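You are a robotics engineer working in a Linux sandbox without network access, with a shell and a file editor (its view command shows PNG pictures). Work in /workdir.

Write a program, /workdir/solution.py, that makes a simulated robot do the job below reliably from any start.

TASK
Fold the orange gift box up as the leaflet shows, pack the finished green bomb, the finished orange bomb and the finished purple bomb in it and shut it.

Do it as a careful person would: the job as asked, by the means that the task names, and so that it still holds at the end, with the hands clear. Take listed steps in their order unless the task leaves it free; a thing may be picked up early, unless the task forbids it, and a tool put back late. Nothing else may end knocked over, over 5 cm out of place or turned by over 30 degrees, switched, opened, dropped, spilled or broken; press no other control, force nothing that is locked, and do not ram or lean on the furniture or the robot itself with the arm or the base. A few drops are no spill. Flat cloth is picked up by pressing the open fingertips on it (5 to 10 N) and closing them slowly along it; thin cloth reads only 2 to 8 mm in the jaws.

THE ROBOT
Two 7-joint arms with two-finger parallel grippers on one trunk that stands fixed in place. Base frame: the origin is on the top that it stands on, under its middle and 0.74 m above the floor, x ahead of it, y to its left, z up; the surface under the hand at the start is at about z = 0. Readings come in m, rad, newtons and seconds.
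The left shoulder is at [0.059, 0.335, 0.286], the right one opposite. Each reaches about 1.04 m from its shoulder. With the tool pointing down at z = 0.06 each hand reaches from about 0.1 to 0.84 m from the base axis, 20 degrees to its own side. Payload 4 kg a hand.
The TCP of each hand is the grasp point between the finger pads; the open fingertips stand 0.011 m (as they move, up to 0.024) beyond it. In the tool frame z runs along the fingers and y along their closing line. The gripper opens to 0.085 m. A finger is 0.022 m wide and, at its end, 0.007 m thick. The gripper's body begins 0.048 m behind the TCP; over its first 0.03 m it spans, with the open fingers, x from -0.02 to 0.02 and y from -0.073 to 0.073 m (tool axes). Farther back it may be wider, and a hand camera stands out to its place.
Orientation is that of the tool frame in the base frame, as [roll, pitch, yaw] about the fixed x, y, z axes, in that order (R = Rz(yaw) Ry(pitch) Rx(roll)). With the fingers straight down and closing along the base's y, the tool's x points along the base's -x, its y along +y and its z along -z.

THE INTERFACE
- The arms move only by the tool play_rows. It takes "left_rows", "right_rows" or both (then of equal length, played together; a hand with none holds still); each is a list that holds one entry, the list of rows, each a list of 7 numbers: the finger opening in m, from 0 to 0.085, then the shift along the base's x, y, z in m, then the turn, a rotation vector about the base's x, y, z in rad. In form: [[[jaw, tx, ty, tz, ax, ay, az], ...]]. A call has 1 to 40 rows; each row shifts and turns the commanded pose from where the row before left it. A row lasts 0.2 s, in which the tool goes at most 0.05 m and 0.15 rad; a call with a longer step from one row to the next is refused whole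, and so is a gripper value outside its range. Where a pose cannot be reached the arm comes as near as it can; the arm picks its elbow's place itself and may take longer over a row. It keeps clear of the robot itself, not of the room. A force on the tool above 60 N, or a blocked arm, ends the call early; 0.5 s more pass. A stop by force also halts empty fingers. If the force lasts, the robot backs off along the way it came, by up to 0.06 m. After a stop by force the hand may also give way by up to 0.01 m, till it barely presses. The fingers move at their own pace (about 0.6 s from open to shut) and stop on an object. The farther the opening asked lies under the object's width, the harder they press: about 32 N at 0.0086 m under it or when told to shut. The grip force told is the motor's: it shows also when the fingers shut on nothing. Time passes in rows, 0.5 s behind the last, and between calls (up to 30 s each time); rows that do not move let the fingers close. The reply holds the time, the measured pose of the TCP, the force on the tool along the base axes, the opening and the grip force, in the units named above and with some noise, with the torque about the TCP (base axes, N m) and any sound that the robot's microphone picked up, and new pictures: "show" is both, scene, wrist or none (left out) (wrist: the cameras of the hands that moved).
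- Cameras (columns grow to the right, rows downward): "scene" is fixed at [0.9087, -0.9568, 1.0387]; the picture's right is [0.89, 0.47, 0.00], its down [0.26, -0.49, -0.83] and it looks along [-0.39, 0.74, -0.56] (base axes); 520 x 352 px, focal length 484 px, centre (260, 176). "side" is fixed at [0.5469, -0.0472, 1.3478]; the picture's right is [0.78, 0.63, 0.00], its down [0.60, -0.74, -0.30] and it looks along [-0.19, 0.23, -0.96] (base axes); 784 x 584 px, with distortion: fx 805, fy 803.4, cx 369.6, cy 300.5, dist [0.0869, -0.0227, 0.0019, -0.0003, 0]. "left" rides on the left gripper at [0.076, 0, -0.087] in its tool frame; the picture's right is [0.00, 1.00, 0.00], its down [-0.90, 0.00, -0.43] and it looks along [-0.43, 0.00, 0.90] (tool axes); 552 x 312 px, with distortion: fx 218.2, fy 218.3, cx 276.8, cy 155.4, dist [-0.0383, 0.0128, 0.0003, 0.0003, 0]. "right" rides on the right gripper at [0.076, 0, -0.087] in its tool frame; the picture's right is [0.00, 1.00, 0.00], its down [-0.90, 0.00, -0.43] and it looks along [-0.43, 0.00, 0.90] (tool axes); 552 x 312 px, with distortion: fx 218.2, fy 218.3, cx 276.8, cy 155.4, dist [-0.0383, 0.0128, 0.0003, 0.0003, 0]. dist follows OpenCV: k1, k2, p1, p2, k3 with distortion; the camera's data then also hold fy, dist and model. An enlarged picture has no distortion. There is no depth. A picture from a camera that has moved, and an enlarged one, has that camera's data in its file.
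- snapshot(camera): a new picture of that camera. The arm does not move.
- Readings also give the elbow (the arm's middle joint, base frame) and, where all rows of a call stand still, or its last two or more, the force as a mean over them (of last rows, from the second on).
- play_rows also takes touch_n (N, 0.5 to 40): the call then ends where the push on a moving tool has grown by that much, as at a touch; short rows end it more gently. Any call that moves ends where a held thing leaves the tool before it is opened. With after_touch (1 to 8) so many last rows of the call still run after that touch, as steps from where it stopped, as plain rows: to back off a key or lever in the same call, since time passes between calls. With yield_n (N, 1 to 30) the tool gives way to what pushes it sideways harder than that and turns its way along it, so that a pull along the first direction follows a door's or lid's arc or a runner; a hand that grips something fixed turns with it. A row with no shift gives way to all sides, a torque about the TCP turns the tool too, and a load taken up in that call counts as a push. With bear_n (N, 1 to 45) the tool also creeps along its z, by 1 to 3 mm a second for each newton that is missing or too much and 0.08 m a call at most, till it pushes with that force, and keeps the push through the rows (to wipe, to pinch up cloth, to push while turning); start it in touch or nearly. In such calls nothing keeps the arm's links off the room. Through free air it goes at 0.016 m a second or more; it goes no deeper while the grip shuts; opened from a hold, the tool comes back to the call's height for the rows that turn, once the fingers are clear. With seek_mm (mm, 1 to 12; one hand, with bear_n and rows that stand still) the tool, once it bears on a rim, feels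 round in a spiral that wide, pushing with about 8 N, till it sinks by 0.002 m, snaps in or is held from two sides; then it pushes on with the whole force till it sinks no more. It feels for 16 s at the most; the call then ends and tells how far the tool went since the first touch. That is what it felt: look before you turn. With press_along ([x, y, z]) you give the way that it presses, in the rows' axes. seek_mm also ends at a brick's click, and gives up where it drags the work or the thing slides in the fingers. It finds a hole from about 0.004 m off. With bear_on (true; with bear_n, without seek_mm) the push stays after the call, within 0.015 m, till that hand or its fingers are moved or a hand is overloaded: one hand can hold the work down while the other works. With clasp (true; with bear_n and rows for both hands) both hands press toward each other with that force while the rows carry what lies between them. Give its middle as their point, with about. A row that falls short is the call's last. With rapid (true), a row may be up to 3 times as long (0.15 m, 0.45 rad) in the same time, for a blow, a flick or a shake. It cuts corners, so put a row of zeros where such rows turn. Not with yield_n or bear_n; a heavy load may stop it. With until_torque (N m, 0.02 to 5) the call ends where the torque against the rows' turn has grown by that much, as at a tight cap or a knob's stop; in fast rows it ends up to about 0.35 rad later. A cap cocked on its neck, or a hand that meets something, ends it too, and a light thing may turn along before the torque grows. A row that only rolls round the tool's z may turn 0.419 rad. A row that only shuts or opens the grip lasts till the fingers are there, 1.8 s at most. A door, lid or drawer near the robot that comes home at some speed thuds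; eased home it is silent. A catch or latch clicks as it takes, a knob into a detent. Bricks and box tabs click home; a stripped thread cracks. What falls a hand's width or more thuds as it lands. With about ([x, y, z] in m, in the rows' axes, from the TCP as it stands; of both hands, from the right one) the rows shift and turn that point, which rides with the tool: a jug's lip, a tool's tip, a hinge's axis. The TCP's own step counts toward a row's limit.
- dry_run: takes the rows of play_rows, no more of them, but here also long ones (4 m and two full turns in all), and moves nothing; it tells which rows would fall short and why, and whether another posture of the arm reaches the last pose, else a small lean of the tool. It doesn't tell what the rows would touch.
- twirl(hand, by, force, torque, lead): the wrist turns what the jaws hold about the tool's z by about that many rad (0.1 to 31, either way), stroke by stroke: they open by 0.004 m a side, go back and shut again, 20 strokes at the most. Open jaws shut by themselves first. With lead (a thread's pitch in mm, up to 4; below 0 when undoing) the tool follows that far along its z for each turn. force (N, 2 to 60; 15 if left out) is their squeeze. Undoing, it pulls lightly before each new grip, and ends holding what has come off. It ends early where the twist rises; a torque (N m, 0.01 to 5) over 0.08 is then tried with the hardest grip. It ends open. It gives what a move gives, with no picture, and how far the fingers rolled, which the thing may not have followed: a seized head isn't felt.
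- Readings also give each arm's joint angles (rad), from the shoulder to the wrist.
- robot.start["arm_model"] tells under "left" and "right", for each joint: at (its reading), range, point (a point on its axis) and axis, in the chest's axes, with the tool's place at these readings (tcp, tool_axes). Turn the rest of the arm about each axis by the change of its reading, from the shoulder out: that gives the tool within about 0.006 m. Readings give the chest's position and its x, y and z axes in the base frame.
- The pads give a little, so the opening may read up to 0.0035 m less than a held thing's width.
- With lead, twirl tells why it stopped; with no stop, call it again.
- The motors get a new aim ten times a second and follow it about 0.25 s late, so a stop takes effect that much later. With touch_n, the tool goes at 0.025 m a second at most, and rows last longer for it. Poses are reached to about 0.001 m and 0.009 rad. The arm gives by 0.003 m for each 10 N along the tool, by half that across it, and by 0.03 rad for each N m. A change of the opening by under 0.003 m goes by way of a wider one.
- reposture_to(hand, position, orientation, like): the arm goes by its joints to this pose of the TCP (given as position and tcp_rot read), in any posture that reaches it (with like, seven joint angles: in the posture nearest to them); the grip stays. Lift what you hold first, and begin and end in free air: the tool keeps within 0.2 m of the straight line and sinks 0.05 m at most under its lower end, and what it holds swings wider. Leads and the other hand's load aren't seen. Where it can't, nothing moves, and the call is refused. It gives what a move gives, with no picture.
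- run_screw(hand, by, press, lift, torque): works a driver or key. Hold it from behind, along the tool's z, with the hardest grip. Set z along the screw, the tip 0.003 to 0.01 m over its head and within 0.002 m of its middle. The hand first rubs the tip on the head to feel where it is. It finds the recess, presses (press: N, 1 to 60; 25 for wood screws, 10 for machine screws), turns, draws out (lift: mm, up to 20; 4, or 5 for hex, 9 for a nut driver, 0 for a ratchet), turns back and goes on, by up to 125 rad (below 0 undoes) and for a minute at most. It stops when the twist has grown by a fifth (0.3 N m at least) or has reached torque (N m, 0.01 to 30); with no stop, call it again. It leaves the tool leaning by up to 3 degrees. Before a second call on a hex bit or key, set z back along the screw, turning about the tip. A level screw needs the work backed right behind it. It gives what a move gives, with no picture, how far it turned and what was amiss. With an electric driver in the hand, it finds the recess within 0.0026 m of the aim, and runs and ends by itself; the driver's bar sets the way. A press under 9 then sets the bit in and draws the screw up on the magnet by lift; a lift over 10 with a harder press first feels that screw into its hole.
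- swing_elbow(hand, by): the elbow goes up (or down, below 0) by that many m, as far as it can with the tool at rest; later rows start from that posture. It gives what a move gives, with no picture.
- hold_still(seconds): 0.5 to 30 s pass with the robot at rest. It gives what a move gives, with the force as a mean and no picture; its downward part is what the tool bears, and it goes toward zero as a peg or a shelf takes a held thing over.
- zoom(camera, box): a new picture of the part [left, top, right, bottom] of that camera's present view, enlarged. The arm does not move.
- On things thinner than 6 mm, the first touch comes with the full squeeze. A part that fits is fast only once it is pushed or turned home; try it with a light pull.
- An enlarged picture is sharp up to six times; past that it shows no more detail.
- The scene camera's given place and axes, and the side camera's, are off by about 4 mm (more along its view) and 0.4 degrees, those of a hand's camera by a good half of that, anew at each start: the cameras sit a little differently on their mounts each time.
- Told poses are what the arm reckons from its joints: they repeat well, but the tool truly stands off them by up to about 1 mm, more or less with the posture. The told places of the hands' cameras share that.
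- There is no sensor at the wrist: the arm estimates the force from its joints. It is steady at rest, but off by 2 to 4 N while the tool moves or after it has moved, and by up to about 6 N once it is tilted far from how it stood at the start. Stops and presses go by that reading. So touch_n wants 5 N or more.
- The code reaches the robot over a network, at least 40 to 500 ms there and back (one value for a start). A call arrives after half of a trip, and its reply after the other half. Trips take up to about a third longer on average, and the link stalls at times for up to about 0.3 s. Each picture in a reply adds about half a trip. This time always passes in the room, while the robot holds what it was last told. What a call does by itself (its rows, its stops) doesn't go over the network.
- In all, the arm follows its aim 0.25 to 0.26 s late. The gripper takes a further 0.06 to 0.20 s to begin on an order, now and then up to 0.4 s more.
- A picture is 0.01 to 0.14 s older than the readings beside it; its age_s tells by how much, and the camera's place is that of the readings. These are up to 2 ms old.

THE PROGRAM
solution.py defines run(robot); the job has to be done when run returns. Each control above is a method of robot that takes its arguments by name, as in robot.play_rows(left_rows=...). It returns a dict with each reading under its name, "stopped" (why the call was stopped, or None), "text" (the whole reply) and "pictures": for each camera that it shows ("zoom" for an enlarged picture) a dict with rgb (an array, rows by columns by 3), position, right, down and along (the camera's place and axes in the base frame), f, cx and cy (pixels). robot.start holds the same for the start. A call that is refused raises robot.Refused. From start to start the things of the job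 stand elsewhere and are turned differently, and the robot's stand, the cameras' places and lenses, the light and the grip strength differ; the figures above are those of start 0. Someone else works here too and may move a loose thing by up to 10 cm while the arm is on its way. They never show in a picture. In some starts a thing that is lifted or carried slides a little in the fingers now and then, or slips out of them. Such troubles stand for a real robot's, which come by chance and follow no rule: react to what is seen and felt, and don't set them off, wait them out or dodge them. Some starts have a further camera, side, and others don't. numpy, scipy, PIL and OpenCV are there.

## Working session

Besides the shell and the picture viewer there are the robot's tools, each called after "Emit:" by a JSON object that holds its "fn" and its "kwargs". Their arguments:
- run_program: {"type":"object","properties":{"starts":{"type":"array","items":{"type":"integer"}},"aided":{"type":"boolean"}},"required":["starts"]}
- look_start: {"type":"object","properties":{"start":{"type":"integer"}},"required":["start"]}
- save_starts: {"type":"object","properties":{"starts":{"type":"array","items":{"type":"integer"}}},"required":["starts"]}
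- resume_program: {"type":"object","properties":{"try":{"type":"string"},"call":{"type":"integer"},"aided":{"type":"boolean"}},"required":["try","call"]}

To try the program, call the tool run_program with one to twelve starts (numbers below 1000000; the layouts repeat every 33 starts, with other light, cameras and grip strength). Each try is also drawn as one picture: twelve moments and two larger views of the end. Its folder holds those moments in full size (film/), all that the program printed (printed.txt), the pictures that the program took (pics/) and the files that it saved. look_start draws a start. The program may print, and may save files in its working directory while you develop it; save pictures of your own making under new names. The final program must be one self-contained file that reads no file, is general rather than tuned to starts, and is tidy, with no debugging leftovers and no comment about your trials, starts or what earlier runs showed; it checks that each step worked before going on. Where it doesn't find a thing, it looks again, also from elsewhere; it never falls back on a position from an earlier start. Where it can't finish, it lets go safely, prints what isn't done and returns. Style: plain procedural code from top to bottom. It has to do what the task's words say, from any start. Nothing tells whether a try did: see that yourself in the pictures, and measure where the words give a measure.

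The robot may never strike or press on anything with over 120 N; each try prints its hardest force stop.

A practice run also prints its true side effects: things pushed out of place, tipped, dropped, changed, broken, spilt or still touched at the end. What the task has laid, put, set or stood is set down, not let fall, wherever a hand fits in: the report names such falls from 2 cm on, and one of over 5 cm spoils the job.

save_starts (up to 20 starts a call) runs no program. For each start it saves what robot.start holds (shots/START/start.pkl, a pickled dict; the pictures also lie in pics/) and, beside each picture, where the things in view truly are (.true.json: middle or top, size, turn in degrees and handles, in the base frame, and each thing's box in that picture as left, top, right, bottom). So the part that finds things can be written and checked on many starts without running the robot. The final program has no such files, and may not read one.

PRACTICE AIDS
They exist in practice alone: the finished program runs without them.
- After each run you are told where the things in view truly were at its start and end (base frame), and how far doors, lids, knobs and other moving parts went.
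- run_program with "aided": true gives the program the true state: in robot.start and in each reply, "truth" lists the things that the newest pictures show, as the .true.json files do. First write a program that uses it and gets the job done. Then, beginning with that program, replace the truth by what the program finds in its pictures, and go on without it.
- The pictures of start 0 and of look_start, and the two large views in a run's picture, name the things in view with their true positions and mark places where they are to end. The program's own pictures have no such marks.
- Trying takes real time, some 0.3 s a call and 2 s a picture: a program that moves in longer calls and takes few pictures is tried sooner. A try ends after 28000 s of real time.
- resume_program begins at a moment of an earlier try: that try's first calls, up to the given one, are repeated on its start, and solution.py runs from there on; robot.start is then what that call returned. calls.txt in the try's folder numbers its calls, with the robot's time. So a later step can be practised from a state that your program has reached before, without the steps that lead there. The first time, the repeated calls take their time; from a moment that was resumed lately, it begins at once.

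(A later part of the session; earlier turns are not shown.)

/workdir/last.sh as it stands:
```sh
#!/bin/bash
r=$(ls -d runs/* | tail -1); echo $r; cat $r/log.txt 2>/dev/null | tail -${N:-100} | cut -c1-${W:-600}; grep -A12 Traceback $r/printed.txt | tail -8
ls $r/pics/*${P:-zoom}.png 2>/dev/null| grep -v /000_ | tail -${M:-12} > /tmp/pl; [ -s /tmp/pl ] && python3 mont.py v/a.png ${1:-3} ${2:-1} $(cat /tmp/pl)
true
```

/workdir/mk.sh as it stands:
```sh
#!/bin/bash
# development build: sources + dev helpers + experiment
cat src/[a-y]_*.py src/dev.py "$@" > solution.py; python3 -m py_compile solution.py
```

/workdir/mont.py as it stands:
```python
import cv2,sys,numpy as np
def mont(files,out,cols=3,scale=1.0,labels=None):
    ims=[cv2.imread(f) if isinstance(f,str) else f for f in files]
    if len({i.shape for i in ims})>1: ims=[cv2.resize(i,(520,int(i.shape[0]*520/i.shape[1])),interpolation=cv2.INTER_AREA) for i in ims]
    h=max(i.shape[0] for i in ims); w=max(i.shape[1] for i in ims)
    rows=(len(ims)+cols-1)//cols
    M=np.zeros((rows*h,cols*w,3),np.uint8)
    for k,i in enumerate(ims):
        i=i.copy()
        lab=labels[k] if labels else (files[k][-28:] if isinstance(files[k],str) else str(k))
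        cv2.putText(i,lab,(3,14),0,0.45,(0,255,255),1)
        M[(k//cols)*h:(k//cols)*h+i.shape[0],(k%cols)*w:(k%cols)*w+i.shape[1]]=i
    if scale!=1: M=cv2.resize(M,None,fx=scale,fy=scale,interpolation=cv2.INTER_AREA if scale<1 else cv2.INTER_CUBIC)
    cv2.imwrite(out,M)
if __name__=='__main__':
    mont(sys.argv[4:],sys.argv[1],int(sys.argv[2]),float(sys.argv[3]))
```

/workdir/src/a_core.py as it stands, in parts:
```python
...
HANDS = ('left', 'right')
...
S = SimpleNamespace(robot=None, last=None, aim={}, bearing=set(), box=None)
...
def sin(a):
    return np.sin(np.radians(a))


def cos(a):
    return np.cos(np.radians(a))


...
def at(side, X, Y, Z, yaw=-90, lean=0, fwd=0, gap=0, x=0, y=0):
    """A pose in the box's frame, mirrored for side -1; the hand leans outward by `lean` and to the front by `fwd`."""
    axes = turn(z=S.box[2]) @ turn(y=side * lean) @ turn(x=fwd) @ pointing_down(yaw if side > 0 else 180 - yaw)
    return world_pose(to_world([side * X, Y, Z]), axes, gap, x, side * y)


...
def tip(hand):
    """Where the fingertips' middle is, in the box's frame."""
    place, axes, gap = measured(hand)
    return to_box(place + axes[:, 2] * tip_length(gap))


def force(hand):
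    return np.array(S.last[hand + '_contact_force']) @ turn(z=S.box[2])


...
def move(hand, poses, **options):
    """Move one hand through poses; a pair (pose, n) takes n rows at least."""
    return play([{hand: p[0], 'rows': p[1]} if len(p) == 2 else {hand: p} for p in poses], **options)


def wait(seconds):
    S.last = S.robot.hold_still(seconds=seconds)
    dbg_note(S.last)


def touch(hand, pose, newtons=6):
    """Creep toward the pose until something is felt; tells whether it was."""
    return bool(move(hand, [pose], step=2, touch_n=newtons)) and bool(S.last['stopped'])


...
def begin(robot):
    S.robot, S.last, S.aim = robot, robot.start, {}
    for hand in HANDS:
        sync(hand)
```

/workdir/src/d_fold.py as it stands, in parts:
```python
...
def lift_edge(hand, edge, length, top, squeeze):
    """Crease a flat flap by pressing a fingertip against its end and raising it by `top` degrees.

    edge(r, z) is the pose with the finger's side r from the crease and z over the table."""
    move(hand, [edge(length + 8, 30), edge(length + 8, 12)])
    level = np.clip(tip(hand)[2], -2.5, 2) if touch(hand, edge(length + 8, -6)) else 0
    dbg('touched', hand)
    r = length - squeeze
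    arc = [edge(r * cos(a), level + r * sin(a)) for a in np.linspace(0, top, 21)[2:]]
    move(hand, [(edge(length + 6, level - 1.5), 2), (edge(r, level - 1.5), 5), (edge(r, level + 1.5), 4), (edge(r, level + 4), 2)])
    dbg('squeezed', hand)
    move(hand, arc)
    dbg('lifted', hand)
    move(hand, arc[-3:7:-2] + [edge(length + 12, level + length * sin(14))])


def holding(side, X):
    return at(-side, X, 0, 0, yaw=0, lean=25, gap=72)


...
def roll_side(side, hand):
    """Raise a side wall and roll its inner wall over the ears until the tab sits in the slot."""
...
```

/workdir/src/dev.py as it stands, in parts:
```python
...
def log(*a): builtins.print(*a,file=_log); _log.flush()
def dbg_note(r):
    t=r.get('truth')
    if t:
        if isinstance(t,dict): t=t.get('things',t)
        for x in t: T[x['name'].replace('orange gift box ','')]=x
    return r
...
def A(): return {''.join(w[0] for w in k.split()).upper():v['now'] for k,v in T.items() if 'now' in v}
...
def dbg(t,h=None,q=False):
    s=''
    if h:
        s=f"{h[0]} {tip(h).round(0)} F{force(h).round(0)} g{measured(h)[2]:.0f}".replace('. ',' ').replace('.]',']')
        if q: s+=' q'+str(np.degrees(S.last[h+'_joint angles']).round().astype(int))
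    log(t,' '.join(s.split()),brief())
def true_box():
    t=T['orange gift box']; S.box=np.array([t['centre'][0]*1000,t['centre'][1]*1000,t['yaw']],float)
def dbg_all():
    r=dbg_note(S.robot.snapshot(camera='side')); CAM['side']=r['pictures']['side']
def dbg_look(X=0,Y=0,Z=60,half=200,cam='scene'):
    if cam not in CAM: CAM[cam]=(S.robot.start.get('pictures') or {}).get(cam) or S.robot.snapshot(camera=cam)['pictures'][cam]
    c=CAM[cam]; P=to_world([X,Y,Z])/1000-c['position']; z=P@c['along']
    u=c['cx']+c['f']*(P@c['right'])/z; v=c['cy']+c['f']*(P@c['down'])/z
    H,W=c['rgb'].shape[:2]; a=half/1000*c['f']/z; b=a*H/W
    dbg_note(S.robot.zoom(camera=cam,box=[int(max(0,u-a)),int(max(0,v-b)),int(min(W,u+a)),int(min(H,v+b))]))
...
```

View /workdir/v/a.png

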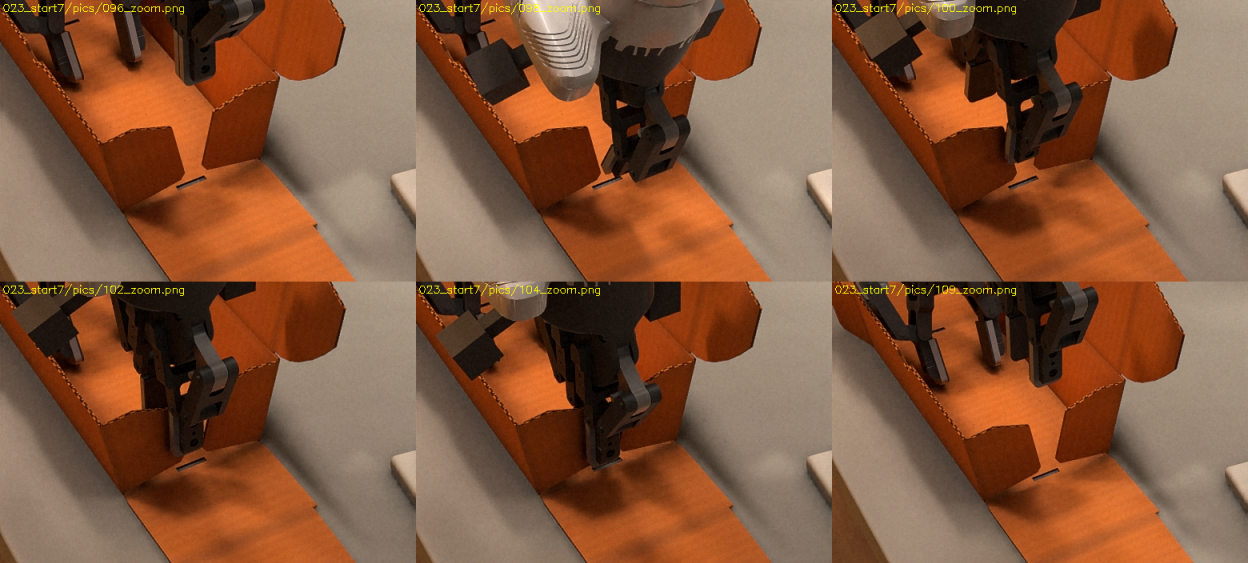

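```bash
cd /workdir && cat > t3.py <<'E'
def run(robot):
    begin(robot); dbg_note(robot.start); L,R=HANDS; S.box=np.array([344,-188,92.]); dbg_all(); true_box()
    length=141.5
    def trial(sq,dz,lean=-1.5,Y=-25,z1=17):
        edge=lambda r, z: at(1, 107 + r, Y, z, 180, lean=lean, x=11)
        move(L,[edge(length+8,12)]); touch(L,edge(length+8,-6)); level=tip(L)[2]; r=length-sq
        move(L, [(edge(length + 6, level - 1.5), 2), (edge(r, level - 1.5), 5), (edge(r, level + 1.5), 4), (edge(r, level + 4), 2)])
        def h():
            a=A(); return 1.25+68.5*sin(a['ROW'])+5.9*sin(a['ROW']+a['RWT'])+67*sin(a['ROW']+a['RWT']+a['RIW'])-(tip(L)[2]-level)
        s='sq%d dz%d lean%.1f lev %.1f: X%.1f F%.0f over %.1f'%(sq,dz,lean,level,tip(L)[0],force(L)[0],h())
        move(L,[edge(np.sqrt(r*r-z*z),level+z) for z in np.arange(4+dz,z1,dz)]); a=A()
        log(s,'-> X%.1f F%.0f over %.1f'%(tip(L)[0],force(L)[0],h()),a['ROW'],a['RWT'],a['RIW'])
        move(L,[(edge(r,level+3),3),(edge(length+8,level+3),3)])
    move(L,[at(1,265,-25,14,180)]); dbg_look(200,0,10,90)
    for sq,dz,lean in((7,2,-1.5),(7,6,-1.5),(4,2,-1.5),(4,6,-1.5),(10,2,-1.5),(7,2,-8),(7,6,-8),(7,2,4),(7,6,4),(7,2,-1.5)):
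        trial(sq,dz,lean)
E
./mk.sh t3.py
```

```text
(no output)
```

Emit:
{"fn": "resume_program", "kwargs": {"try": "021_start7", "call": 60, "aided": true}}

```text
start 7: the program ran to its end; ended at 253 s after 54 calls; force stops 0; side effects: giftbox is still touched; picture: runs/024_start7/film.png
truly, at the start (base frame, m): orange gift box middle [0.344, -0.185, 0.001], turned 91.0 degrees; finished green bomb middle [0.198, 0.213, 0.038], turned -178.0 degrees; orange gift box inside top [0.34, -0.185, 0.003], turned 91.0 degrees; finished orange bomb middle [0.185, 0.124, 0.038], turned 160.0 degrees; finished purple bomb middle [0.173, 0.035, 0.038], turned 177.0 degrees; orange gift box front wall middle [0.429, -0.184, 0.001], turned to 0.0 degrees (shut 90.0, open 0.0); orange gift box left front ear middle [0.429, -0.311, 0.001], turned to -0.0 degrees (shut 90.0, open 0.0); orange gift box left outer wall middle [0.346, -0.327, 0.001], turned to -0.0 degrees (shut 90.0, open 0.0); orange gift box back wall middle [0.258, -0.187, 0.001], turned to -0.0 degrees (shut 90.0, open 0.0); orange gift box right front ear middle [0.426, -0.057, 0.001], turned to -0.0 degrees (shut 90.0, open 0.0); orange gift box left wall top middle [0.346, -0.364, 0.001], turned to -0.0 degrees (shut 90.0, open 0.0); orange gift box left back ear middle [0.262, -0.313, 0.001], turned to 0.0 degrees (shut 90.0, open 0.0); orange gift box right outer wall middle [0.342, -0.044, 0.001], turned to -0.0 degrees (shut 90.0, open 0.0); orange gift box right inner wall middle [0.341, 0.029, 0.001], turned to -0.0 degrees (shut 90.0, open 0.0); orange gift box left inner wall middle [0.347, -0.4, 0.001], turned to -0.0 degrees (shut 90.0, open 0.0); orange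 gift box right wall top middle [0.341, -0.007, 0.001], turned to -0.0 degrees (shut 90.0, open 0.0)
truly, at the end (base frame, m): orange gift box middle [0.344, -0.188, 0.001], turned 92.0 degrees; finished green bomb middle [0.198, 0.213, 0.038], turned -178.0 degrees; orange gift box inside top [0.34, -0.188, 0.003], turned 92.0 degrees; finished orange bomb middle [0.185, 0.124, 0.038], turned 160.0 degrees; finished purple bomb middle [0.173, 0.035, 0.038], turned 177.0 degrees; orange gift box right inner wall middle [0.338, 0.026, 0.003], turned to 1.2 degrees (shut 90.0, open 0.0); orange gift box front wall middle [0.402, -0.187, 0.035], turned to 79.1 degrees (shut 90.0, open 0.0); orange gift box back wall middle [0.286, -0.19, 0.035], turned to 77.9 degrees (shut 90.0, open 0.0); orange gift box right wall top middle [0.339, -0.01, 0.002], turned to 1.1 degrees (shut 90.0, open 0.0); orange gift box left outer wall middle [0.348, -0.33, 0.001], turned to 0.2 degrees (shut 90.0, open 0.0); orange gift box left front ear middle [0.411, -0.312, 0.032], turned to -15.8 degrees (shut 90.0, open 0.0); orange gift box left back ear middle [0.284, -0.316, 0.032], turned to -14.7 degrees (shut 90.0, open 0.0); orange gift box lid middle [0.269, -0.191, 0.117], turned to 0.8 degrees (shut 90.0, open 0.0); orange gift box right outer wall middle [0.34, -0.047, 0.001], turned to 0.2 degrees (shut 90.0, open 0.0); orange gift box left wall top middle [0.349, -0.367, 0.001], turned to -1.1 degrees (shut 90.0, open 0.0); orange gift box left lid wing middle [0.272, -0.313, 0.117], turned to 0.4 degrees (shut 90.0, open 0.0)
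truly, parts that move: orange gift box front wall turns from 90 (shut) to 0 (open) degrees: 0 at the start, 0 to 79.1 on the way, 79.1 at the end; orange gift box left front ear turns from 90 (shut) to 0 (open) degrees: -0 at the start, -15.9 to -0 on the way, -15.8 at the end; orange gift box left outer wall turns from 90 (shut) to 0 (open) degrees: -0 at the start, -0 to 0.2 on the way, 0.2 at the end; orange gift box back wall turns from 90 (shut) to 0 (open) degrees: -0 at the start, -0 to 77.9 on the way, 77.9 at the end; orange gift box right front ear turns from 90 (shut) to 0 (open) degrees: -0 at the start, -0 to -0 on the way, -0 at the end; orange gift box left wall top turns from 90 (shut) to 0 (open) degrees: -0 at the start, -1.2 to -0 on the way, -1.1 at the end; orange gift box left back ear turns from 90 (shut) to 0 (open) degrees: 0 at the start, -14.8 to 0 on the way, -14.7 at the end; orange gift box right outer wall turns from 90 (shut) to 0 (open) degrees: -0 at the start, -0 to 3.3 on the way, 0.2 at the end
```

```bash
cd /workdir && ./last.sh 3 0.8
```

```text
runs/024_start7
sq7 dz2 lean-1.5 lev 0.5: X258.5 F9 over 0.9 -> X256.9 F8 over 1.3 -0.0 6.5 6.7
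sq7 dz6 lean-1.5 lev 0.6: X258.5 F9 over 4.2 -> X256.3 F8 over 4.2 -0.0 7.3 7.6
sq4 dz2 lean-1.5 lev 0.6: X258.6 F3 over 4.1 -> X257.0 F3 over 4.1 3.3 4.4 4.2
sq4 dz6 lean-1.5 lev 0.4: X258.5 F5 over 3.8 -> X256.8 F4 over 3.7 1.1 6.2 6.1
sq10 dz2 lean-1.5 lev 0.5: X258.3 F12 over 3.8 -> X256.3 F13 over 4.0 -0.0 6.9 7.9
sq7 dz2 lean-8.0 lev 1.9: X258.3 F8 over 4.6 -> X255.9 F6 over 4.6 -0.0 8.0 8.3
sq7 dz6 lean-8.0 lev 1.8: X258.4 F10 over 3.7 -> X255.9 F7 over 4.0 -0.0 7.7 8.1
sq7 dz2 lean4.0 lev 1.2: X257.9 F8 over 4.3 -> X256.0 F8 over 4.4 0.0 7.0 7.2
sq7 dz6 lean4.0 lev 1.0: X257.9 F9 over 4.4 -> X256.1 F6 over 4.6 -0.0 7.2 7.6
sq7 dz2 lean-1.5 lev 0.5: X257.9 F9 over 3.4 -> X255.8 F8 over 4.1 -0.0 7.6 7.9
```

```bash
cd /workdir && cat > t3.py <<'E'
def run(robot):
    begin(robot); dbg_note(robot.start); L,R=HANDS; S.box=np.array([344,-188,92.]); dbg_all(); true_box()
    length=141.5
    def trial(sq,dz,lean=-1.5,Y=-25,z1=14):
        edge=lambda r, z: at(1, 107 + r, Y, z, 180, lean=lean, x=11)
        move(L,[edge(length+8,12)]); touch(L,edge(length+8,-6)); level=tip(L)[2]; r=length-sq
        def h():
            a=A(); return 1.25+68.5*sin(a['ROW'])+5.9*sin(a['ROW']+a['RWT'])+67*sin(a['ROW']+a['RWT']+a['RIW'])
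        move(L, [(edge(length + 6, level - 1.5), 2), (edge(r, level - 1.5), 5),(edge(r, level), 2)])
        s='sq%d dz%d lean%.1f lev %.1f: X%.1f F%.0f h0 %.1f'%(sq,dz,lean,level,tip(L)[0],force(L)[0],h())
        move(L,[edge(np.sqrt(r*r-z*z),level+z) for z in np.arange(dz,z1+.1,dz)]); a=A()
        s+=' -> X%.1f F%.0f over %.1f'%(tip(L)[0],force(L)[0],h()-(tip(L)[2]-level))
        move(L,[(edge(length+8,level+z1),3)]); log(s,'rest %.1f'%h())
        move(L,[edge(length+8,30),edge(length-25,30),edge(length-25,8),(edge(length-25,-2),3),edge(length-25,12)])
    move(L,[at(1,265,-25,14,180)]); dbg_look(200,0,10,90)
    for lean in(-1.5,-7):
      for sq in(4,7,11):
        for dz in(1,2,4,7): trial(sq,dz,lean)
E
./mk.sh t3.py
```

```text
(no output)
```

Emit:
{"fn": "resume_program", "kwargs": {"try": "021_start7", "call": 60, "aided": true}}

```text
start 7: the program ran to its end; ended at 407 s after 148 calls; force stops 0; side effects: giftbox is still touched; picture: runs/025_start7/film.png
truly, at the start (base frame, m): orange gift box middle [0.344, -0.185, 0.001], turned 91.0 degrees; finished green bomb middle [0.198, 0.213, 0.038], turned -178.0 degrees; orange gift box inside top [0.34, -0.185, 0.003], turned 91.0 degrees; finished orange bomb middle [0.185, 0.124, 0.038], turned 160.0 degrees; finished purple bomb middle [0.173, 0.035, 0.038], turned 177.0 degrees; orange gift box front wall middle [0.429, -0.184, 0.001], turned to 0.0 degrees (shut 90.0, open 0.0); orange gift box left front ear middle [0.429, -0.311, 0.001], turned to -0.0 degrees (shut 90.0, open 0.0); orange gift box left outer wall middle [0.346, -0.327, 0.001], turned to -0.0 degrees (shut 90.0, open 0.0); orange gift box back wall middle [0.258, -0.187, 0.001], turned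 to -0.0 degrees (shut 90.0, open 0.0); orange gift box right front ear middle [0.426, -0.057, 0.001], turned to -0.0 degrees (shut 90.0, open 0.0); orange gift box left wall top middle [0.346, -0.364, 0.001], turned to -0.0 degrees (shut 90.0, open 0.0); orange gift box left back ear middle [0.262, -0.313, 0.001], turned to 0.0 degrees (shut 90.0, open 0.0); orange gift box right outer wall middle [0.342, -0.044, 0.001], turned to -0.0 degrees (shut 90.0, open 0.0); orange gift box right inner wall middle [0.341, 0.029, 0.001], turned to -0.0 degrees (shut 90.0, open 0.0); orange gift box left inner wall middle [0.347, -0.4, 0.001], turned to -0.0 degrees (shut 90.0, open 0.0); orange gift box right wall top middle [0.341, -0.007, 0.001], turned to -0.0 degrees (shut 90.0, open 0.0)
truly, at the end (base frame, m): orange gift box middle [0.344, -0.189, 0.001], turned 92.0 degrees; finished green bomb middle [0.198, 0.213, 0.038], turned -178.0 degrees; orange gift box inside top [0.34, -0.189, 0.003], turned 92.0 degrees; finished orange bomb middle [0.185, 0.124, 0.038], turned 160.0 degrees; finished purple bomb middle [0.173, 0.035, 0.038], turned 177.0 degrees; orange gift box right inner wall middle [0.338, 0.026, 0.001], turned to 0.0 degrees (shut 90.0, open 0.0); orange gift box right wall top middle [0.339, -0.01, 0.001], turned to -0.1 degrees (shut 90.0, open 0.0); orange gift box front wall middle [0.402, -0.187, 0.035], turned to 79.0 degrees (shut 90.0, open 0.0); orange gift box back wall middle [0.286, -0.191, 0.035], turned to 77.9 degrees (shut 90.0, open 0.0); orange gift box right outer wall middle [0.34, -0.047, 0.001], turned to 0.0 degrees (shut 90.0, open 0.0); orange gift box left outer wall middle [0.349, -0.33, 0.001], turned to 0.1 degrees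 (shut 90.0, open 0.0); orange gift box left front ear middle [0.412, -0.313, 0.032], turned to -15.7 degrees (shut 90.0, open 0.0); orange gift box left back ear middle [0.284, -0.317, 0.032], turned to -14.6 degrees (shut 90.0, open 0.0); orange gift box lid middle [0.269, -0.191, 0.117], turned to 0.7 degrees (shut 90.0, open 0.0); orange gift box right front ear middle [0.376, -0.084, 0.038], turned to 90.0 degrees (shut 90.0, open 0.0); orange gift box left wall top middle [0.35, -0.367, 0.001], turned to -0.9 degrees (shut 90.0, open 0.0)
truly, parts that move: orange gift box front wall turns from 90 (shut) to 0 (open) degrees: 0 at the start, 0 to 79.1 on the way, 79 at the end; orange gift box left front ear turns from 90 (shut) to 0 (open) degrees: -0 at the start, -15.9 to -0 on the way, -15.7 at the end; orange gift box left outer wall turns from 90 (shut) to 0 (open) degrees: -0 at the start, -0 to 0.2 on the way, 0.1 at the end; orange gift box back wall turns from 90 (shut) to 0 (open) degrees: -0 at the start, -0 to 77.9 on the way, 77.9 at the end; orange gift box right front ear turns from 90 (shut) to 0 (open) degrees: -0 at the start, -0 to 90.2 on the way, 90 at the end; orange gift box left wall top turns from 90 (shut) to 0 (open) degrees: -0 at the start, -1.2 to -0 on the way, -0.9 at the end; orange gift box left back ear turns from 90 (shut) to 0 (open) degrees: 0 at the start, -14.8 to 0 on the way, -14.6 at the end; orange gift box right outer wall turns from 90 (shut) to 0 (open) degrees: -0 at the start, -0 to 3.1 on the way, 0 at the end
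```

```bash
cd /workdir && ./last.sh 3 0.8
```

```text
runs/025_start7
sq4 dz1 lean-1.5 lev 0.5: X258.7 F5 h0 1.2 -> X258.0 F5 over 1.3 rest 3.6
sq4 dz2 lean-1.5 lev 0.7: X258.6 F7 h0 1.2 -> X258.0 F3 over 1.4 rest 3.6
sq4 dz4 lean-1.5 lev 0.5: X258.8 F8 h0 1.2 -> X257.9 F6 over 1.1 rest 3.9
sq4 dz7 lean-1.5 lev 0.5: X258.8 F7 h0 1.2 -> X257.5 F5 over 1.2 rest 3.4
sq7 dz1 lean-1.5 lev 0.5: X258.8 F11 h0 1.2 -> X257.3 F9 over 1.2 rest 3.4
sq7 dz2 lean-1.5 lev 0.5: X258.8 F11 h0 1.2 -> X257.2 F7 over 1.2 rest 3.6
sq7 dz4 lean-1.5 lev 0.6: X258.5 F11 h0 1.2 -> X257.5 F9 over 1.1 rest 3.8
sq7 dz7 lean-1.5 lev 0.6: X258.4 F11 h0 1.2 -> X257.1 F8 over 1.3 rest 3.4
sq11 dz1 lean-1.5 lev 0.7: X258.4 F16 h0 1.1 -> X257.0 F12 over 1.4 rest 3.4
sq11 dz2 lean-1.5 lev 0.6: X258.1 F16 h0 1.1 -> X256.6 F14 over 1.3 rest 3.3
sq11 dz4 lean-1.5 lev 0.6: X258.0 F15 h0 1.2 -> X256.9 F14 over 1.1 rest 3.6
sq11 dz7 lean-1.5 lev 0.8: X258.1 F16 h0 1.1 -> X256.8 F13 over 1.4 rest 3.6
sq4 dz1 lean-7.0 lev 1.6: X258.2 F7 h0 1.2 -> X256.8 F3 over 1.2 rest 3.4
sq4 dz2 lean-7.0 lev 1.7: X258.0 F5 h0 1.5 -> X256.9 F5 over 1.2 rest 3.3
sq4 dz4 lean-7.0 lev 1.4: X258.2 F5 h0 1.2 -> X257.4 F6 over 1.1 rest 3.7
sq4 dz7 lean-7.0 lev 1.6: X258.2 F3 h0 1.7 -> X257.3 F4 over 1.2 rest 3.3
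sq7 dz1 lean-7.0 lev 1.8: X258.4 F9 h0 1.4 -> X256.6 F6 over 1.6 rest 3.1
sq7 dz2 lean-7.0 lev 1.7: X258.2 F8 h0 1.4 -> X256.7 F8 over 1.4 rest 3.0
sq7 dz4 lean-7.0 lev 1.6: X257.9 F10 h0 1.4 -> X257.1 F10 over 1.3 rest 3.6
sq7 dz7 lean-7.0 lev 1.6: X258.1 F9 h0 1.2 -> X256.4 F10 over 1.3 rest 3.1
sq11 dz1 lean-7.0 lev 1.7: X257.9 F13 h0 1.2 -> X256.2 F14 over 1.2 rest 2.2
sq11 dz2 lean-7.0 lev 1.5: X257.7 F15 h0 1.4 -> X256.2 F14 over 1.2 rest 2.5
sq11 dz4 lean-7.0 lev 1.6: X257.6 F14 h0 1.2 -> X256.5 F13 over 1.1 rest 3.4
sq11 dz7 lean-7.0 lev 1.6: X257.7 F16 h0 1.4 -> X256.1 F14 over 1.4 rest 3.1
```

```bash
cd /workdir && cat > t3.py <<'E'
def run(robot):
    begin(robot); dbg_note(robot.start); L,R=HANDS; S.box=np.array([344,-188,92.]); dbg_all(); true_box()
    length=141.5
    def trial(sq,chunks,lean=-1.5,Y=-25):
        edge=lambda r, z: at(1, 107 + r, Y, z, 180, lean=lean, x=11)
        move(L,[edge(length+8,12)]); touch(L,edge(length+8,-6)); level=tip(L)[2]; r=length-sq
        def h():
            a=A(); return 1.25+68.5*sin(a['ROW'])+5.9*sin(a['ROW']+a['RWT'])+67*sin(a['ROW']+a['RWT']+a['RIW'])
        move(L, [(edge(length + 6, level - 1.5), 2), (edge(r, level - 1.5), 5), (edge(r, level + 1.5), 4), (edge(r, level + 4), 2)])
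        arc = [edge(r * cos(a), level + r * sin(a)) for a in np.linspace(0, 46, 21)[2:]]
        for a,b in zip(chunks,chunks[1:]):
            q=A(); log(tip(L),force(L),'over %.1f'%(h()-(tip(L)[2]-level)),q['ROW'],q['RWT'],q['RIW'])
            move(L,arc[a:b])
        q=A(); log('end',tip(L),force(L),'over %.1f'%(h()-(tip(L)[2]-level)),q['ROW'],q['RWT'],q['RIW'])
    move(L,[at(1,265,-25,14,180)]); dbg_look(200,0,10,90)
    trial(7,[0,2,4,6,8,11,15,19]); dbg_look(200,0,50,90)
E
./mk.sh t3.py
```

```text
(no output)
```

Emit:
{"fn": "resume_program", "kwargs": {"try": "021_start7", "call": 60, "aided": true}}

```text
start 7: the program ran to its end; ended at 174 s after 15 calls; force stops 0; side effects: giftbox is still touched; picture: runs/026_start7/film.png
truly, at the start (base frame, m): orange gift box middle [0.344, -0.185, 0.001], turned 91.0 degrees; finished green bomb middle [0.198, 0.213, 0.038], turned -178.0 degrees; orange gift box inside top [0.34, -0.185, 0.003], turned 91.0 degrees; finished orange bomb middle [0.185, 0.124, 0.038], turned 160.0 degrees; finished purple bomb middle [0.173, 0.035, 0.038], turned 177.0 degrees; orange gift box front wall middle [0.429, -0.184, 0.001], turned to 0.0 degrees (shut 90.0, open 0.0); orange gift box left front ear middle [0.429, -0.311, 0.001], turned to -0.0 degrees (shut 90.0, open 0.0); orange gift box left outer wall middle [0.346, -0.327, 0.001], turned to -0.0 degrees (shut 90.0, open 0.0); orange gift box back wall middle [0.258, -0.187, 0.001], turned to -0.0 degrees (shut 90.0, open 0.0); orange gift box right front ear middle [0.426, -0.057, 0.001], turned to -0.0 degrees (shut 90.0, open 0.0); orange gift box left wall top middle [0.346, -0.364, 0.001], turned to -0.0 degrees (shut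 90.0, open 0.0); orange gift box left back ear middle [0.262, -0.313, 0.001], turned to 0.0 degrees (shut 90.0, open 0.0); orange gift box right outer wall middle [0.342, -0.044, 0.001], turned to -0.0 degrees (shut 90.0, open 0.0); orange gift box right inner wall middle [0.341, 0.029, 0.001], turned to -0.0 degrees (shut 90.0, open 0.0); orange gift box left inner wall middle [0.347, -0.4, 0.001], turned to -0.0 degrees (shut 90.0, open 0.0); orange gift box right wall top middle [0.341, -0.007, 0.001], turned to -0.0 degrees (shut 90.0, open 0.0)
truly, at the end (base frame, m): orange gift box middle [0.344, -0.188, 0.001], turned 92.0 degrees; finished green bomb middle [0.198, 0.213, 0.038], turned -178.0 degrees; orange gift box inside top [0.34, -0.188, 0.003], turned 92.0 degrees; finished orange bomb middle [0.185, 0.124, 0.038], turned 160.0 degrees; finished purple bomb middle [0.173, 0.035, 0.038], turned 177.0 degrees; orange gift box front wall middle [0.402, -0.186, 0.035], turned to 79.1 degrees (shut 90.0, open 0.0); orange gift box back wall middle [0.285, -0.189, 0.035], turned to 77.9 degrees (shut 90.0, open 0.0); orange gift box left outer wall middle [0.348, -0.329, 0.001], turned to 0.2 degrees (shut 90.0, open 0.0); orange gift box left front ear middle [0.411, -0.312, 0.032], turned to -15.9 degrees (shut 90.0, open 0.0); orange gift box left back ear middle [0.284, -0.315, 0.032], turned to -14.8 degrees (shut 90.0, open 0.0); orange gift box right inner wall middle [0.338, 0.027, 0.002], turned to -1.6 degrees (shut 90.0, open 0.0); orange gift box lid middle [0.269, -0.19, 0.117], turned to 0.9 degrees (shut 90.0, open 0.0); orange gift box right wall top middle [0.339, -0.009, 0.002], turned to 1.0 degrees (shut 90.0, open 0.0); orange gift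 box right lid wing middle [0.266, -0.067, 0.117], turned to 1.2 degrees (shut 90.0, open 0.0); orange gift box right front ear middle [0.376, -0.083, 0.038], turned to 90.2 degrees (shut 90.0, open 0.0); orange gift box left wall top middle [0.349, -0.366, 0.001], turned to -1.2 degrees (shut 90.0, open 0.0)
truly, parts that move: orange gift box front wall turns from 90 (shut) to 0 (open) degrees: 0 at the start, 0 to 79.1 on the way, 79.1 at the end; orange gift box left front ear turns from 90 (shut) to 0 (open) degrees: -0 at the start, -15.9 to -0 on the way, -15.9 at the end; orange gift box left outer wall turns from 90 (shut) to 0 (open) degrees: -0 at the start, -0 to 0.2 on the way, 0.2 at the end; orange gift box back wall turns from 90 (shut) to 0 (open) degrees: -0 at the start, -0 to 77.9 on the way, 77.9 at the end; orange gift box right front ear turns from 90 (shut) to 0 (open) degrees: -0 at the start, -0 to 90.2 on the way, 90.2 at the end; orange gift box left wall top turns from 90 (shut) to 0 (open) degrees: -0 at the start, -1.2 to -0 on the way, -1.2 at the end; orange gift box left back ear turns from 90 (shut) to 0 (open) degrees: 0 at the start, -14.8 to 0 on the way, -14.8 at the end; orange gift box right outer wall turns from 90 (shut) to 0 (open) degrees: -0 at the start, -0 to 5.3 on the way, 0.6 at the end
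```

```bash
cd /workdir && ./last.sh 3 0.8
```

```text
runs/026_start7
[258.5 -24.9   3.9] [8.7 0.7 1. ] over 0.9 0.0 1.2 1.3
[256.9 -25.1  16.1] [ 7.6 -2.6  3.3] over 1.3 -0.0 6.3 6.6
[253.9 -24.9  27. ] [ 6.3 -0.4  2.9] over 1.4 -0.0 11.1 11.3
[249.7 -24.9  37.8] [4.  0.2 3.7] over 1.3 1.3 14.7 14.7
[246.2 -24.9  48.1] [3.8 0.9 1.9] over 1.0 5.3 15.4 14.8
[237.6 -24.7  63.3] [1.8 1.1 1.7] over -60.7 0.6 1.0 -1.6
[225.6 -24.6  81.6] [1.6 2.1 1.1] over -79.0 0.6 1.0 -1.6
end [212.2 -24.4  97.6] [-0.9  1.   1.5] over -95.0 0.6 1.0 -1.6
```

```bash
cd /workdir && python3 - <<'E'
s=open('src/d_fold.py').read()
a=s.index("    r = length - squeeze"); b=s.index("def holding")
s=s[:a]+"""    r = length - squeeze
    for stage in (13, top):
        arc = [edge(r * cos(a), level + r * sin(a)) for a in np.arange(2, stage, 2.5)]
        move(hand, [(edge(length + 6, level - 1.5), 2), (edge(r, level - 1.5), 5), (edge(r, level + 1), 2)] + arc)
        dbg('lifted', hand)
        rest = 0.4 * stage
        move(hand, arc[-2:int(rest / 2.5):-1] + [(edge(length + 8, level + length * sin(rest)), 3), edge(length + 8, level + 3)])
        dbg('rest', hand)


"""+s[b:]
open('src/d_fold.py','w').write(s)
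E
cat > t3.py <<'E'
def dbg_view(X=0,Y=0,Z=60,half=200,**k): dbg_look(X,Y,Z,half)
def run(robot):
    begin(robot); dbg_note(robot.start); L,R=HANDS; S.box=np.array([344,-188,92.]); dbg_all(); true_box(); dbg_look(160,0,10,120)
    roll_side(1,L); dbg_all(); dbg('end'); dbg_look(100,0,50,150)
E
./mk.sh t3.py
```

```text
(no output)
```

Emit:
{"fn": "resume_program", "kwargs": {"try": "021_start7", "call": 60, "aided": true}}

```text
start 7: the program ran to its end; ended at 199 s after 25 calls; force stops 0; side effects: giftbox is still touched; giftbox front is still touched; picture: runs/027_start7/film.png
truly, at the start (base frame, m): orange gift box middle [0.344, -0.185, 0.001], turned 91.0 degrees; finished green bomb middle [0.198, 0.213, 0.038], turned -178.0 degrees; orange gift box inside top [0.34, -0.185, 0.003], turned 91.0 degrees; finished orange bomb middle [0.185, 0.124, 0.038], turned 160.0 degrees; finished purple bomb middle [0.173, 0.035, 0.038], turned 177.0 degrees; orange gift box front wall middle [0.429, -0.184, 0.001], turned to 0.0 degrees (shut 90.0, open 0.0); orange gift box left front ear middle [0.429, -0.311, 0.001], turned to -0.0 degrees (shut 90.0, open 0.0); orange gift box left outer wall middle [0.346, -0.327, 0.001], turned to -0.0 degrees (shut 90.0, open 0.0); orange gift box back wall middle [0.258, -0.187, 0.001], turned to -0.0 degrees (shut 90.0, open 0.0); orange gift box right front ear middle [0.426, -0.057, 0.001], turned to -0.0 degrees (shut 90.0, open 0.0); orange gift box left wall top middle [0.346, -0.364, 0.001], turned to -0.0 degrees (shut 90.0, open 0.0); orange gift box left back ear middle [0.262, -0.313, 0.001], turned to 0.0 degrees (shut 90.0, open 0.0); orange gift box right outer wall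 middle [0.342, -0.044, 0.001], turned to -0.0 degrees (shut 90.0, open 0.0); orange gift box right inner wall middle [0.341, 0.029, 0.001], turned to -0.0 degrees (shut 90.0, open 0.0); orange gift box left inner wall middle [0.347, -0.4, 0.001], turned to -0.0 degrees (shut 90.0, open 0.0); orange gift box right wall top middle [0.341, -0.007, 0.001], turned to -0.0 degrees (shut 90.0, open 0.0)
truly, at the end (base frame, m): orange gift box middle [0.344, -0.188, 0.001], turned 92.0 degrees; finished green bomb middle [0.198, 0.213, 0.038], turned -178.0 degrees; orange gift box inside top [0.34, -0.188, 0.003], turned 92.0 degrees; finished orange bomb middle [0.185, 0.124, 0.038], turned 160.0 degrees; finished purple bomb middle [0.173, 0.035, 0.038], turned 177.0 degrees; orange gift box right inner wall middle [0.34, -0.065, 0.075], turned to 63.2 degrees (shut 90.0, open 0.0); orange gift box front wall middle [0.401, -0.186, 0.035], turned to 79.3 degrees (shut 90.0, open 0.0); orange gift box back wall middle [0.286, -0.189, 0.035], turned to 78.6 degrees (shut 90.0, open 0.0); orange gift box right lid wing middle [0.267, -0.067, 0.117], turned to 1.1 degrees (shut 90.0, open 0.0); orange gift box right wall top middle [0.34, -0.036, 0.056], turned to 38.7 degrees (shut 90.0, open 0.0); orange gift box right front ear middle [0.376, -0.082, 0.038], turned to 88.3 degrees (shut 90.0, open 0.0); orange gift box left outer wall middle [0.348, -0.329, 0.001], turned to 0.2 degrees (shut 90.0, open 0.0); orange gift box right back ear middle [0.305, -0.083, 0.038], turned to 86.9 degrees (shut 90.0, open 0.0); orange gift box left front ear middle [0.411, -0.312, 0.032], turned to -15.9 degrees (shut 90.0, open 0.0); orange gift box left back ear middle [0.284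, -0.315, 0.032], turned to -14.8 degrees (shut 90.0, open 0.0); orange gift box right outer wall middle [0.34, -0.058, 0.027], turned to 49.4 degrees (shut 90.0, open 0.0)
truly, parts that move: orange gift box front wall turns from 90 (shut) to 0 (open) degrees: 0 at the start, 0 to 79.3 on the way, 79.3 at the end; orange gift box left front ear turns from 90 (shut) to 0 (open) degrees: -0 at the start, -15.9 to -0 on the way, -15.9 at the end; orange gift box left outer wall turns from 90 (shut) to 0 (open) degrees: -0 at the start, -0 to 0.2 on the way, 0.2 at the end; orange gift box back wall turns from 90 (shut) to 0 (open) degrees: -0 at the start, -0 to 78.6 on the way, 78.6 at the end; orange gift box right front ear turns from 90 (shut) to 0 (open) degrees: -0 at the start, -0 to 99.2 on the way, 88.3 at the end; orange gift box left wall top turns from 90 (shut) to 0 (open) degrees: -0 at the start, -1.2 to -0 on the way, -1.2 at the end; orange gift box left back ear turns from 90 (shut) to 0 (open) degrees: 0 at the start, -14.8 to 0 on the way, -14.8 at the end; orange gift box right outer wall turns from 90 (shut) to 0 (open) degrees: -0 at the start, -0 to 92 on the way, 49.4 at the end
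```

```bash
cd /workdir && M=6 ./last.sh 3 0.8
```

```text
runs/027_start7
touched l [267 -25 1] F[ 0 -1 3] g0 [344 -188 92] BW=78 FW=79 LBE=-15 LFE=-16 RFE=90
lifted l [253 -25 28] F[5 1 4] g0 [344 -188 92] BW=78 FW=79 LBE=-15 LFE=-16 RFE=90 RIW=12 RWT=12
rest l [267 -25 4] F[1 0 4] g0 [344 -188 92] BW=78 FW=79 LBE=-15 LFE=-16 RFE=90
lifted l [214 -25 96] F[1 2 2] g0 [344 -188 92] BW=78 FW=79 LBE=-15 LFE=-16 RFE=90 RIW=13 ROW=30 RWT=19
rest l [268 -25 3] F[1 2 1] g0 [344 -188 92] BW=78 FW=79 LBE=-15 LFE=-16 RFE=90 ROW=9 RWT=6
creased l [272 -10 10] F[ 0 -1 2] g0 [344 -188 92] BW=78 FW=79 LBE=-15 LFE=-16 RFE=90 ROW=9 RWT=6
edge l [125 -10 115] F[0 1 3] g0 [344 -188 92] BW=78 FW=79 LBE=-15 LFE=-16 RBE=89 RFE=90 RIW=6 ROW=79 RWT=14
roll l [95 -9 69] F[2 1 3] g85 [344 -188 92] BW=78 FW=79 LBE=-15 LFE=-16 RBE=98 RFE=99 RIW=10 ROW=92 RWT=60
roll l [ 84 -10 46] F[ 1 -0 5] g49 [344 -188 92] BW=78 FW=79 LBE=-15 LFE=-16 RBE=93 RFE=91 RIW=44 ROW=89 RWT=74
roll l [ 93 -11 30] F[1 3 3] g33 [344 -188 92] BW=78 FW=79 LBE=-15 LFE=-16 RBE=91 RFE=91 RIW=79 ROW=89 RWT=70
roll l [103 -10 23] F[-3 -0 8] g11 [344 -188 92] BW=78 FW=79 LBE=-15 LFE=-16 RBE=90 RFE=90 RIW=108 ROW=90 RWT=68
pinch l [104 -11 22] F[1 1 8] g8 [344 -188 92] BW=78 FW=79 LBE=-15 LFE=-16 RBE=90 RFE=90 RIW=114 ROW=90 RWT=66
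[]
off l [105 -10 110] F[1 1 1] g26 [344 -188 92] BW=79 FW=79 LBE=-15 LFE=-16 RBE=87 RFE=88 RIW=63 ROW=49 RWT=39
end  [344 -188 92] BW=79 FW=79 LBE=-15 LFE=-16 RBE=87 RFE=88 RIW=63 ROW=49 RWT=39
```

View /workdir/v/a.png

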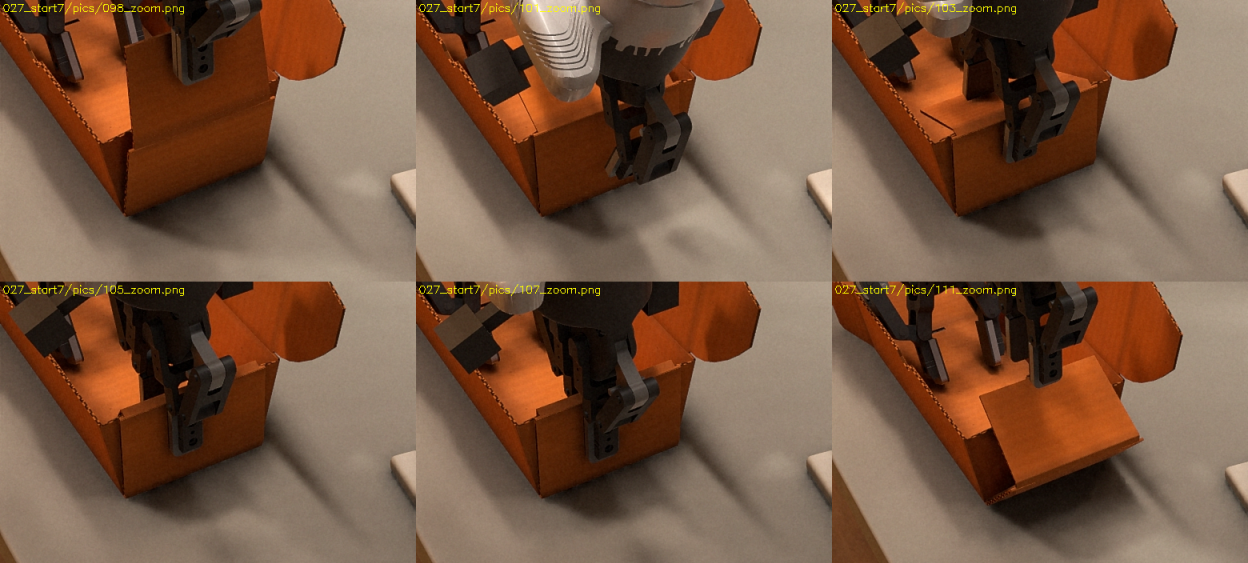

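```bash
cd /workdir && cat > t3.py <<'E'
def run(robot):
    begin(robot); dbg_note(robot.start); L,R=HANDS; S.box=np.array([344,-188,92.]); dbg_all(); true_box(); dbg_look(60,0,40,120)
    def fw(a): return at(1,70,-52.3-55*cos(a),1+55*sin(a),fwd=12,x=-11)
    def bw(a): return at(1,70,52.3+50*cos(a),1+50*sin(a),180,10,-25,y=-7)
    move(L,[at(1,220,-60,110),at(1,70,-100,110,fwd=12),fw(55)]); dbg('pre',L)
    for a,t in((88,0),(93,0),(98,0),(98,8),(104,0),(104,8)):
        move(L,[(fw(a),5)]); t and wait(t); dbg('fw%d'%a,L); move(L,[(fw(70),6)]); dbg('   ')
    move(L,[at(1,100,-100,110,fwd=12),at(1,230,-60,110),at(1,230,100,110,180,10,-20),at(1,200,130,45,180,10,-25),at(1,70,120,45,180,10,-25),bw(60)]); dbg('pre',L); dbg_look(60,0,40,120)
    for a,t in((88,0),(93,0),(98,0),(98,8),(104,0),(104,8)):
        move(L,[(bw(a),5)]); t and wait(t); dbg('bw%d'%a,L); move(L,[(bw(68),6)]); dbg('   ')
    move(L,[at(1,70,120,45,180,10,-25),at(1,200,130,45,180,10,-25),at(1,230,100,110,180,10,-20)])
    roll_side(1,L); dbg_all(); dbg('end'); dbg_look(100,0,50,150)
E
./mk.sh t3.py
```

```text
(no output)
```

Emit:
{"fn": "resume_program", "kwargs": {"try": "021_start7", "call": 58, "aided": true}}

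```text
start 7: the program ran to its end; ended at 281 s after 52 calls; force stops 0; side effects: giftbox is still touched; picture: runs/028_start7/film.png
truly, at the start (base frame, m): orange gift box middle [0.344, -0.185, 0.001], turned 91.0 degrees; finished green bomb middle [0.198, 0.213, 0.038], turned -178.0 degrees; orange gift box inside top [0.34, -0.185, 0.003], turned 91.0 degrees; finished orange bomb middle [0.185, 0.124, 0.038], turned 160.0 degrees; finished purple bomb middle [0.173, 0.035, 0.038], turned 177.0 degrees; orange gift box front wall middle [0.429, -0.184, 0.001], turned to 0.0 degrees (shut 90.0, open 0.0); orange gift box left front ear middle [0.429, -0.311, 0.001], turned to -0.0 degrees (shut 90.0, open 0.0); orange gift box left outer wall middle [0.346, -0.327, 0.001], turned to -0.0 degrees (shut 90.0, open 0.0); orange gift box back wall middle [0.258, -0.187, 0.001], turned to -0.0 degrees (shut 90.0, open 0.0); orange gift box right front ear middle [0.426, -0.057, 0.001], turned to -0.0 degrees (shut 90.0, open 0.0); orange gift box left wall top middle [0.346, -0.364, 0.001], turned to -0.0 degrees (shut 90.0, open 0.0); orange gift box left back ear middle [0.262, -0.313, 0.001], turned to 0.0 degrees (shut 90.0, open 0.0); orange gift box right outer wall middle [0.342, -0.044, 0.001], turned to -0.0 degrees (shut 90.0, open 0.0); orange gift box right inner wall middle [0.341, 0.029, 0.001], turned to -0.0 degrees (shut 90.0, open 0.0); orange gift box left inner wall middle [0.347, -0.4, 0.001], turned to -0.0 degrees (shut 90.0, open 0.0); orange gift box right wall top middle [0.341, -0.007, 0.001], turned to -0.0 degrees (shut 90.0, open 0.0)
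truly, at the end (base frame, m): orange gift box middle [0.355, -0.195, 0.001], turned 83.0 degrees; finished green bomb middle [0.198, 0.213, 0.038], turned -178.0 degrees; orange gift box inside top [0.351, -0.194, 0.003], turned 83.0 degrees; finished orange bomb middle [0.185, 0.124, 0.038], turned 160.0 degrees; finished purple bomb middle [0.188, 0.061, 0.038], turned 177.0 degrees; orange gift box right lid wing middle [0.29, -0.063, 0.115], turned to -0.2 degrees (shut 90.0, open 0.0); orange gift box back wall middle [0.294, -0.187, 0.034], turned to 72.3 degrees (shut 90.0, open 0.0); orange gift box front wall middle [0.415, -0.202, 0.034], turned to 75.4 degrees (shut 90.0, open 0.0); orange gift box right back ear middle [0.329, -0.083, 0.039], turned to 81.3 degrees (shut 90.0, open 0.0); orange gift box left outer wall middle [0.338, -0.335, 0.001], turned to 0.1 degrees (shut 90.0, open 0.0); orange gift box right front ear middle [0.405, -0.096, 0.039], turned to 90.0 degrees (shut 90.0, open 0.0); orange gift box left back ear middle [0.274, -0.311, 0.031], turned to -14.6 degrees (shut 90.0, open 0.0); orange gift box left front ear middle [0.405, -0.328, 0.031], turned to -15.8 degrees (shut 90.0, open 0.0); orange gift box lid middle [0.275, -0.185, 0.116], turned to 7.9 degrees (shut 90.0, open 0.0); orange gift box right outer wall middle [0.373, -0.054, 0.001], turned to 0.0 degrees (shut 90.0, open 0.0); orange gift box left wall top middle [0.333, -0.372, 0.001], turned to -1.0 degrees (shut 90.0, open 0.0)
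truly, parts that move: orange gift box front wall turns from 90 (shut) to 0 (open) degrees: 0 at the start, 0 to 82.4 on the way, 75.4 at the end; orange gift box left front ear turns from 90 (shut) to 0 (open) degrees: -0 at the start, -15.9 to -0 on the way, -15.8 at the end; orange gift box left outer wall turns from 90 (shut) to 0 (open) degrees: -0 at the start, -0 to 0.2 on the way, 0.1 at the end; orange gift box back wall turns from 90 (shut) to 0 (open) degrees: -0 at the start, -0 to 77.9 on the way, 72.3 at the end; orange gift box right front ear turns from 90 (shut) to 0 (open) degrees: -0 at the start, -0 to 90.3 on the way, 90 at the end; orange gift box left wall top turns from 90 (shut) to 0 (open) degrees: -0 at the start, -1.2 to -0 on the way, -1 at the end; orange gift box left back ear turns from 90 (shut) to 0 (open) degrees: 0 at the start, -14.8 to 0 on the way, -14.6 at the end; orange gift box right outer wall turns from 90 (shut) to 0 (open) degrees: -0 at the start, -0 to 0.4 on the way, 0 at the end
```

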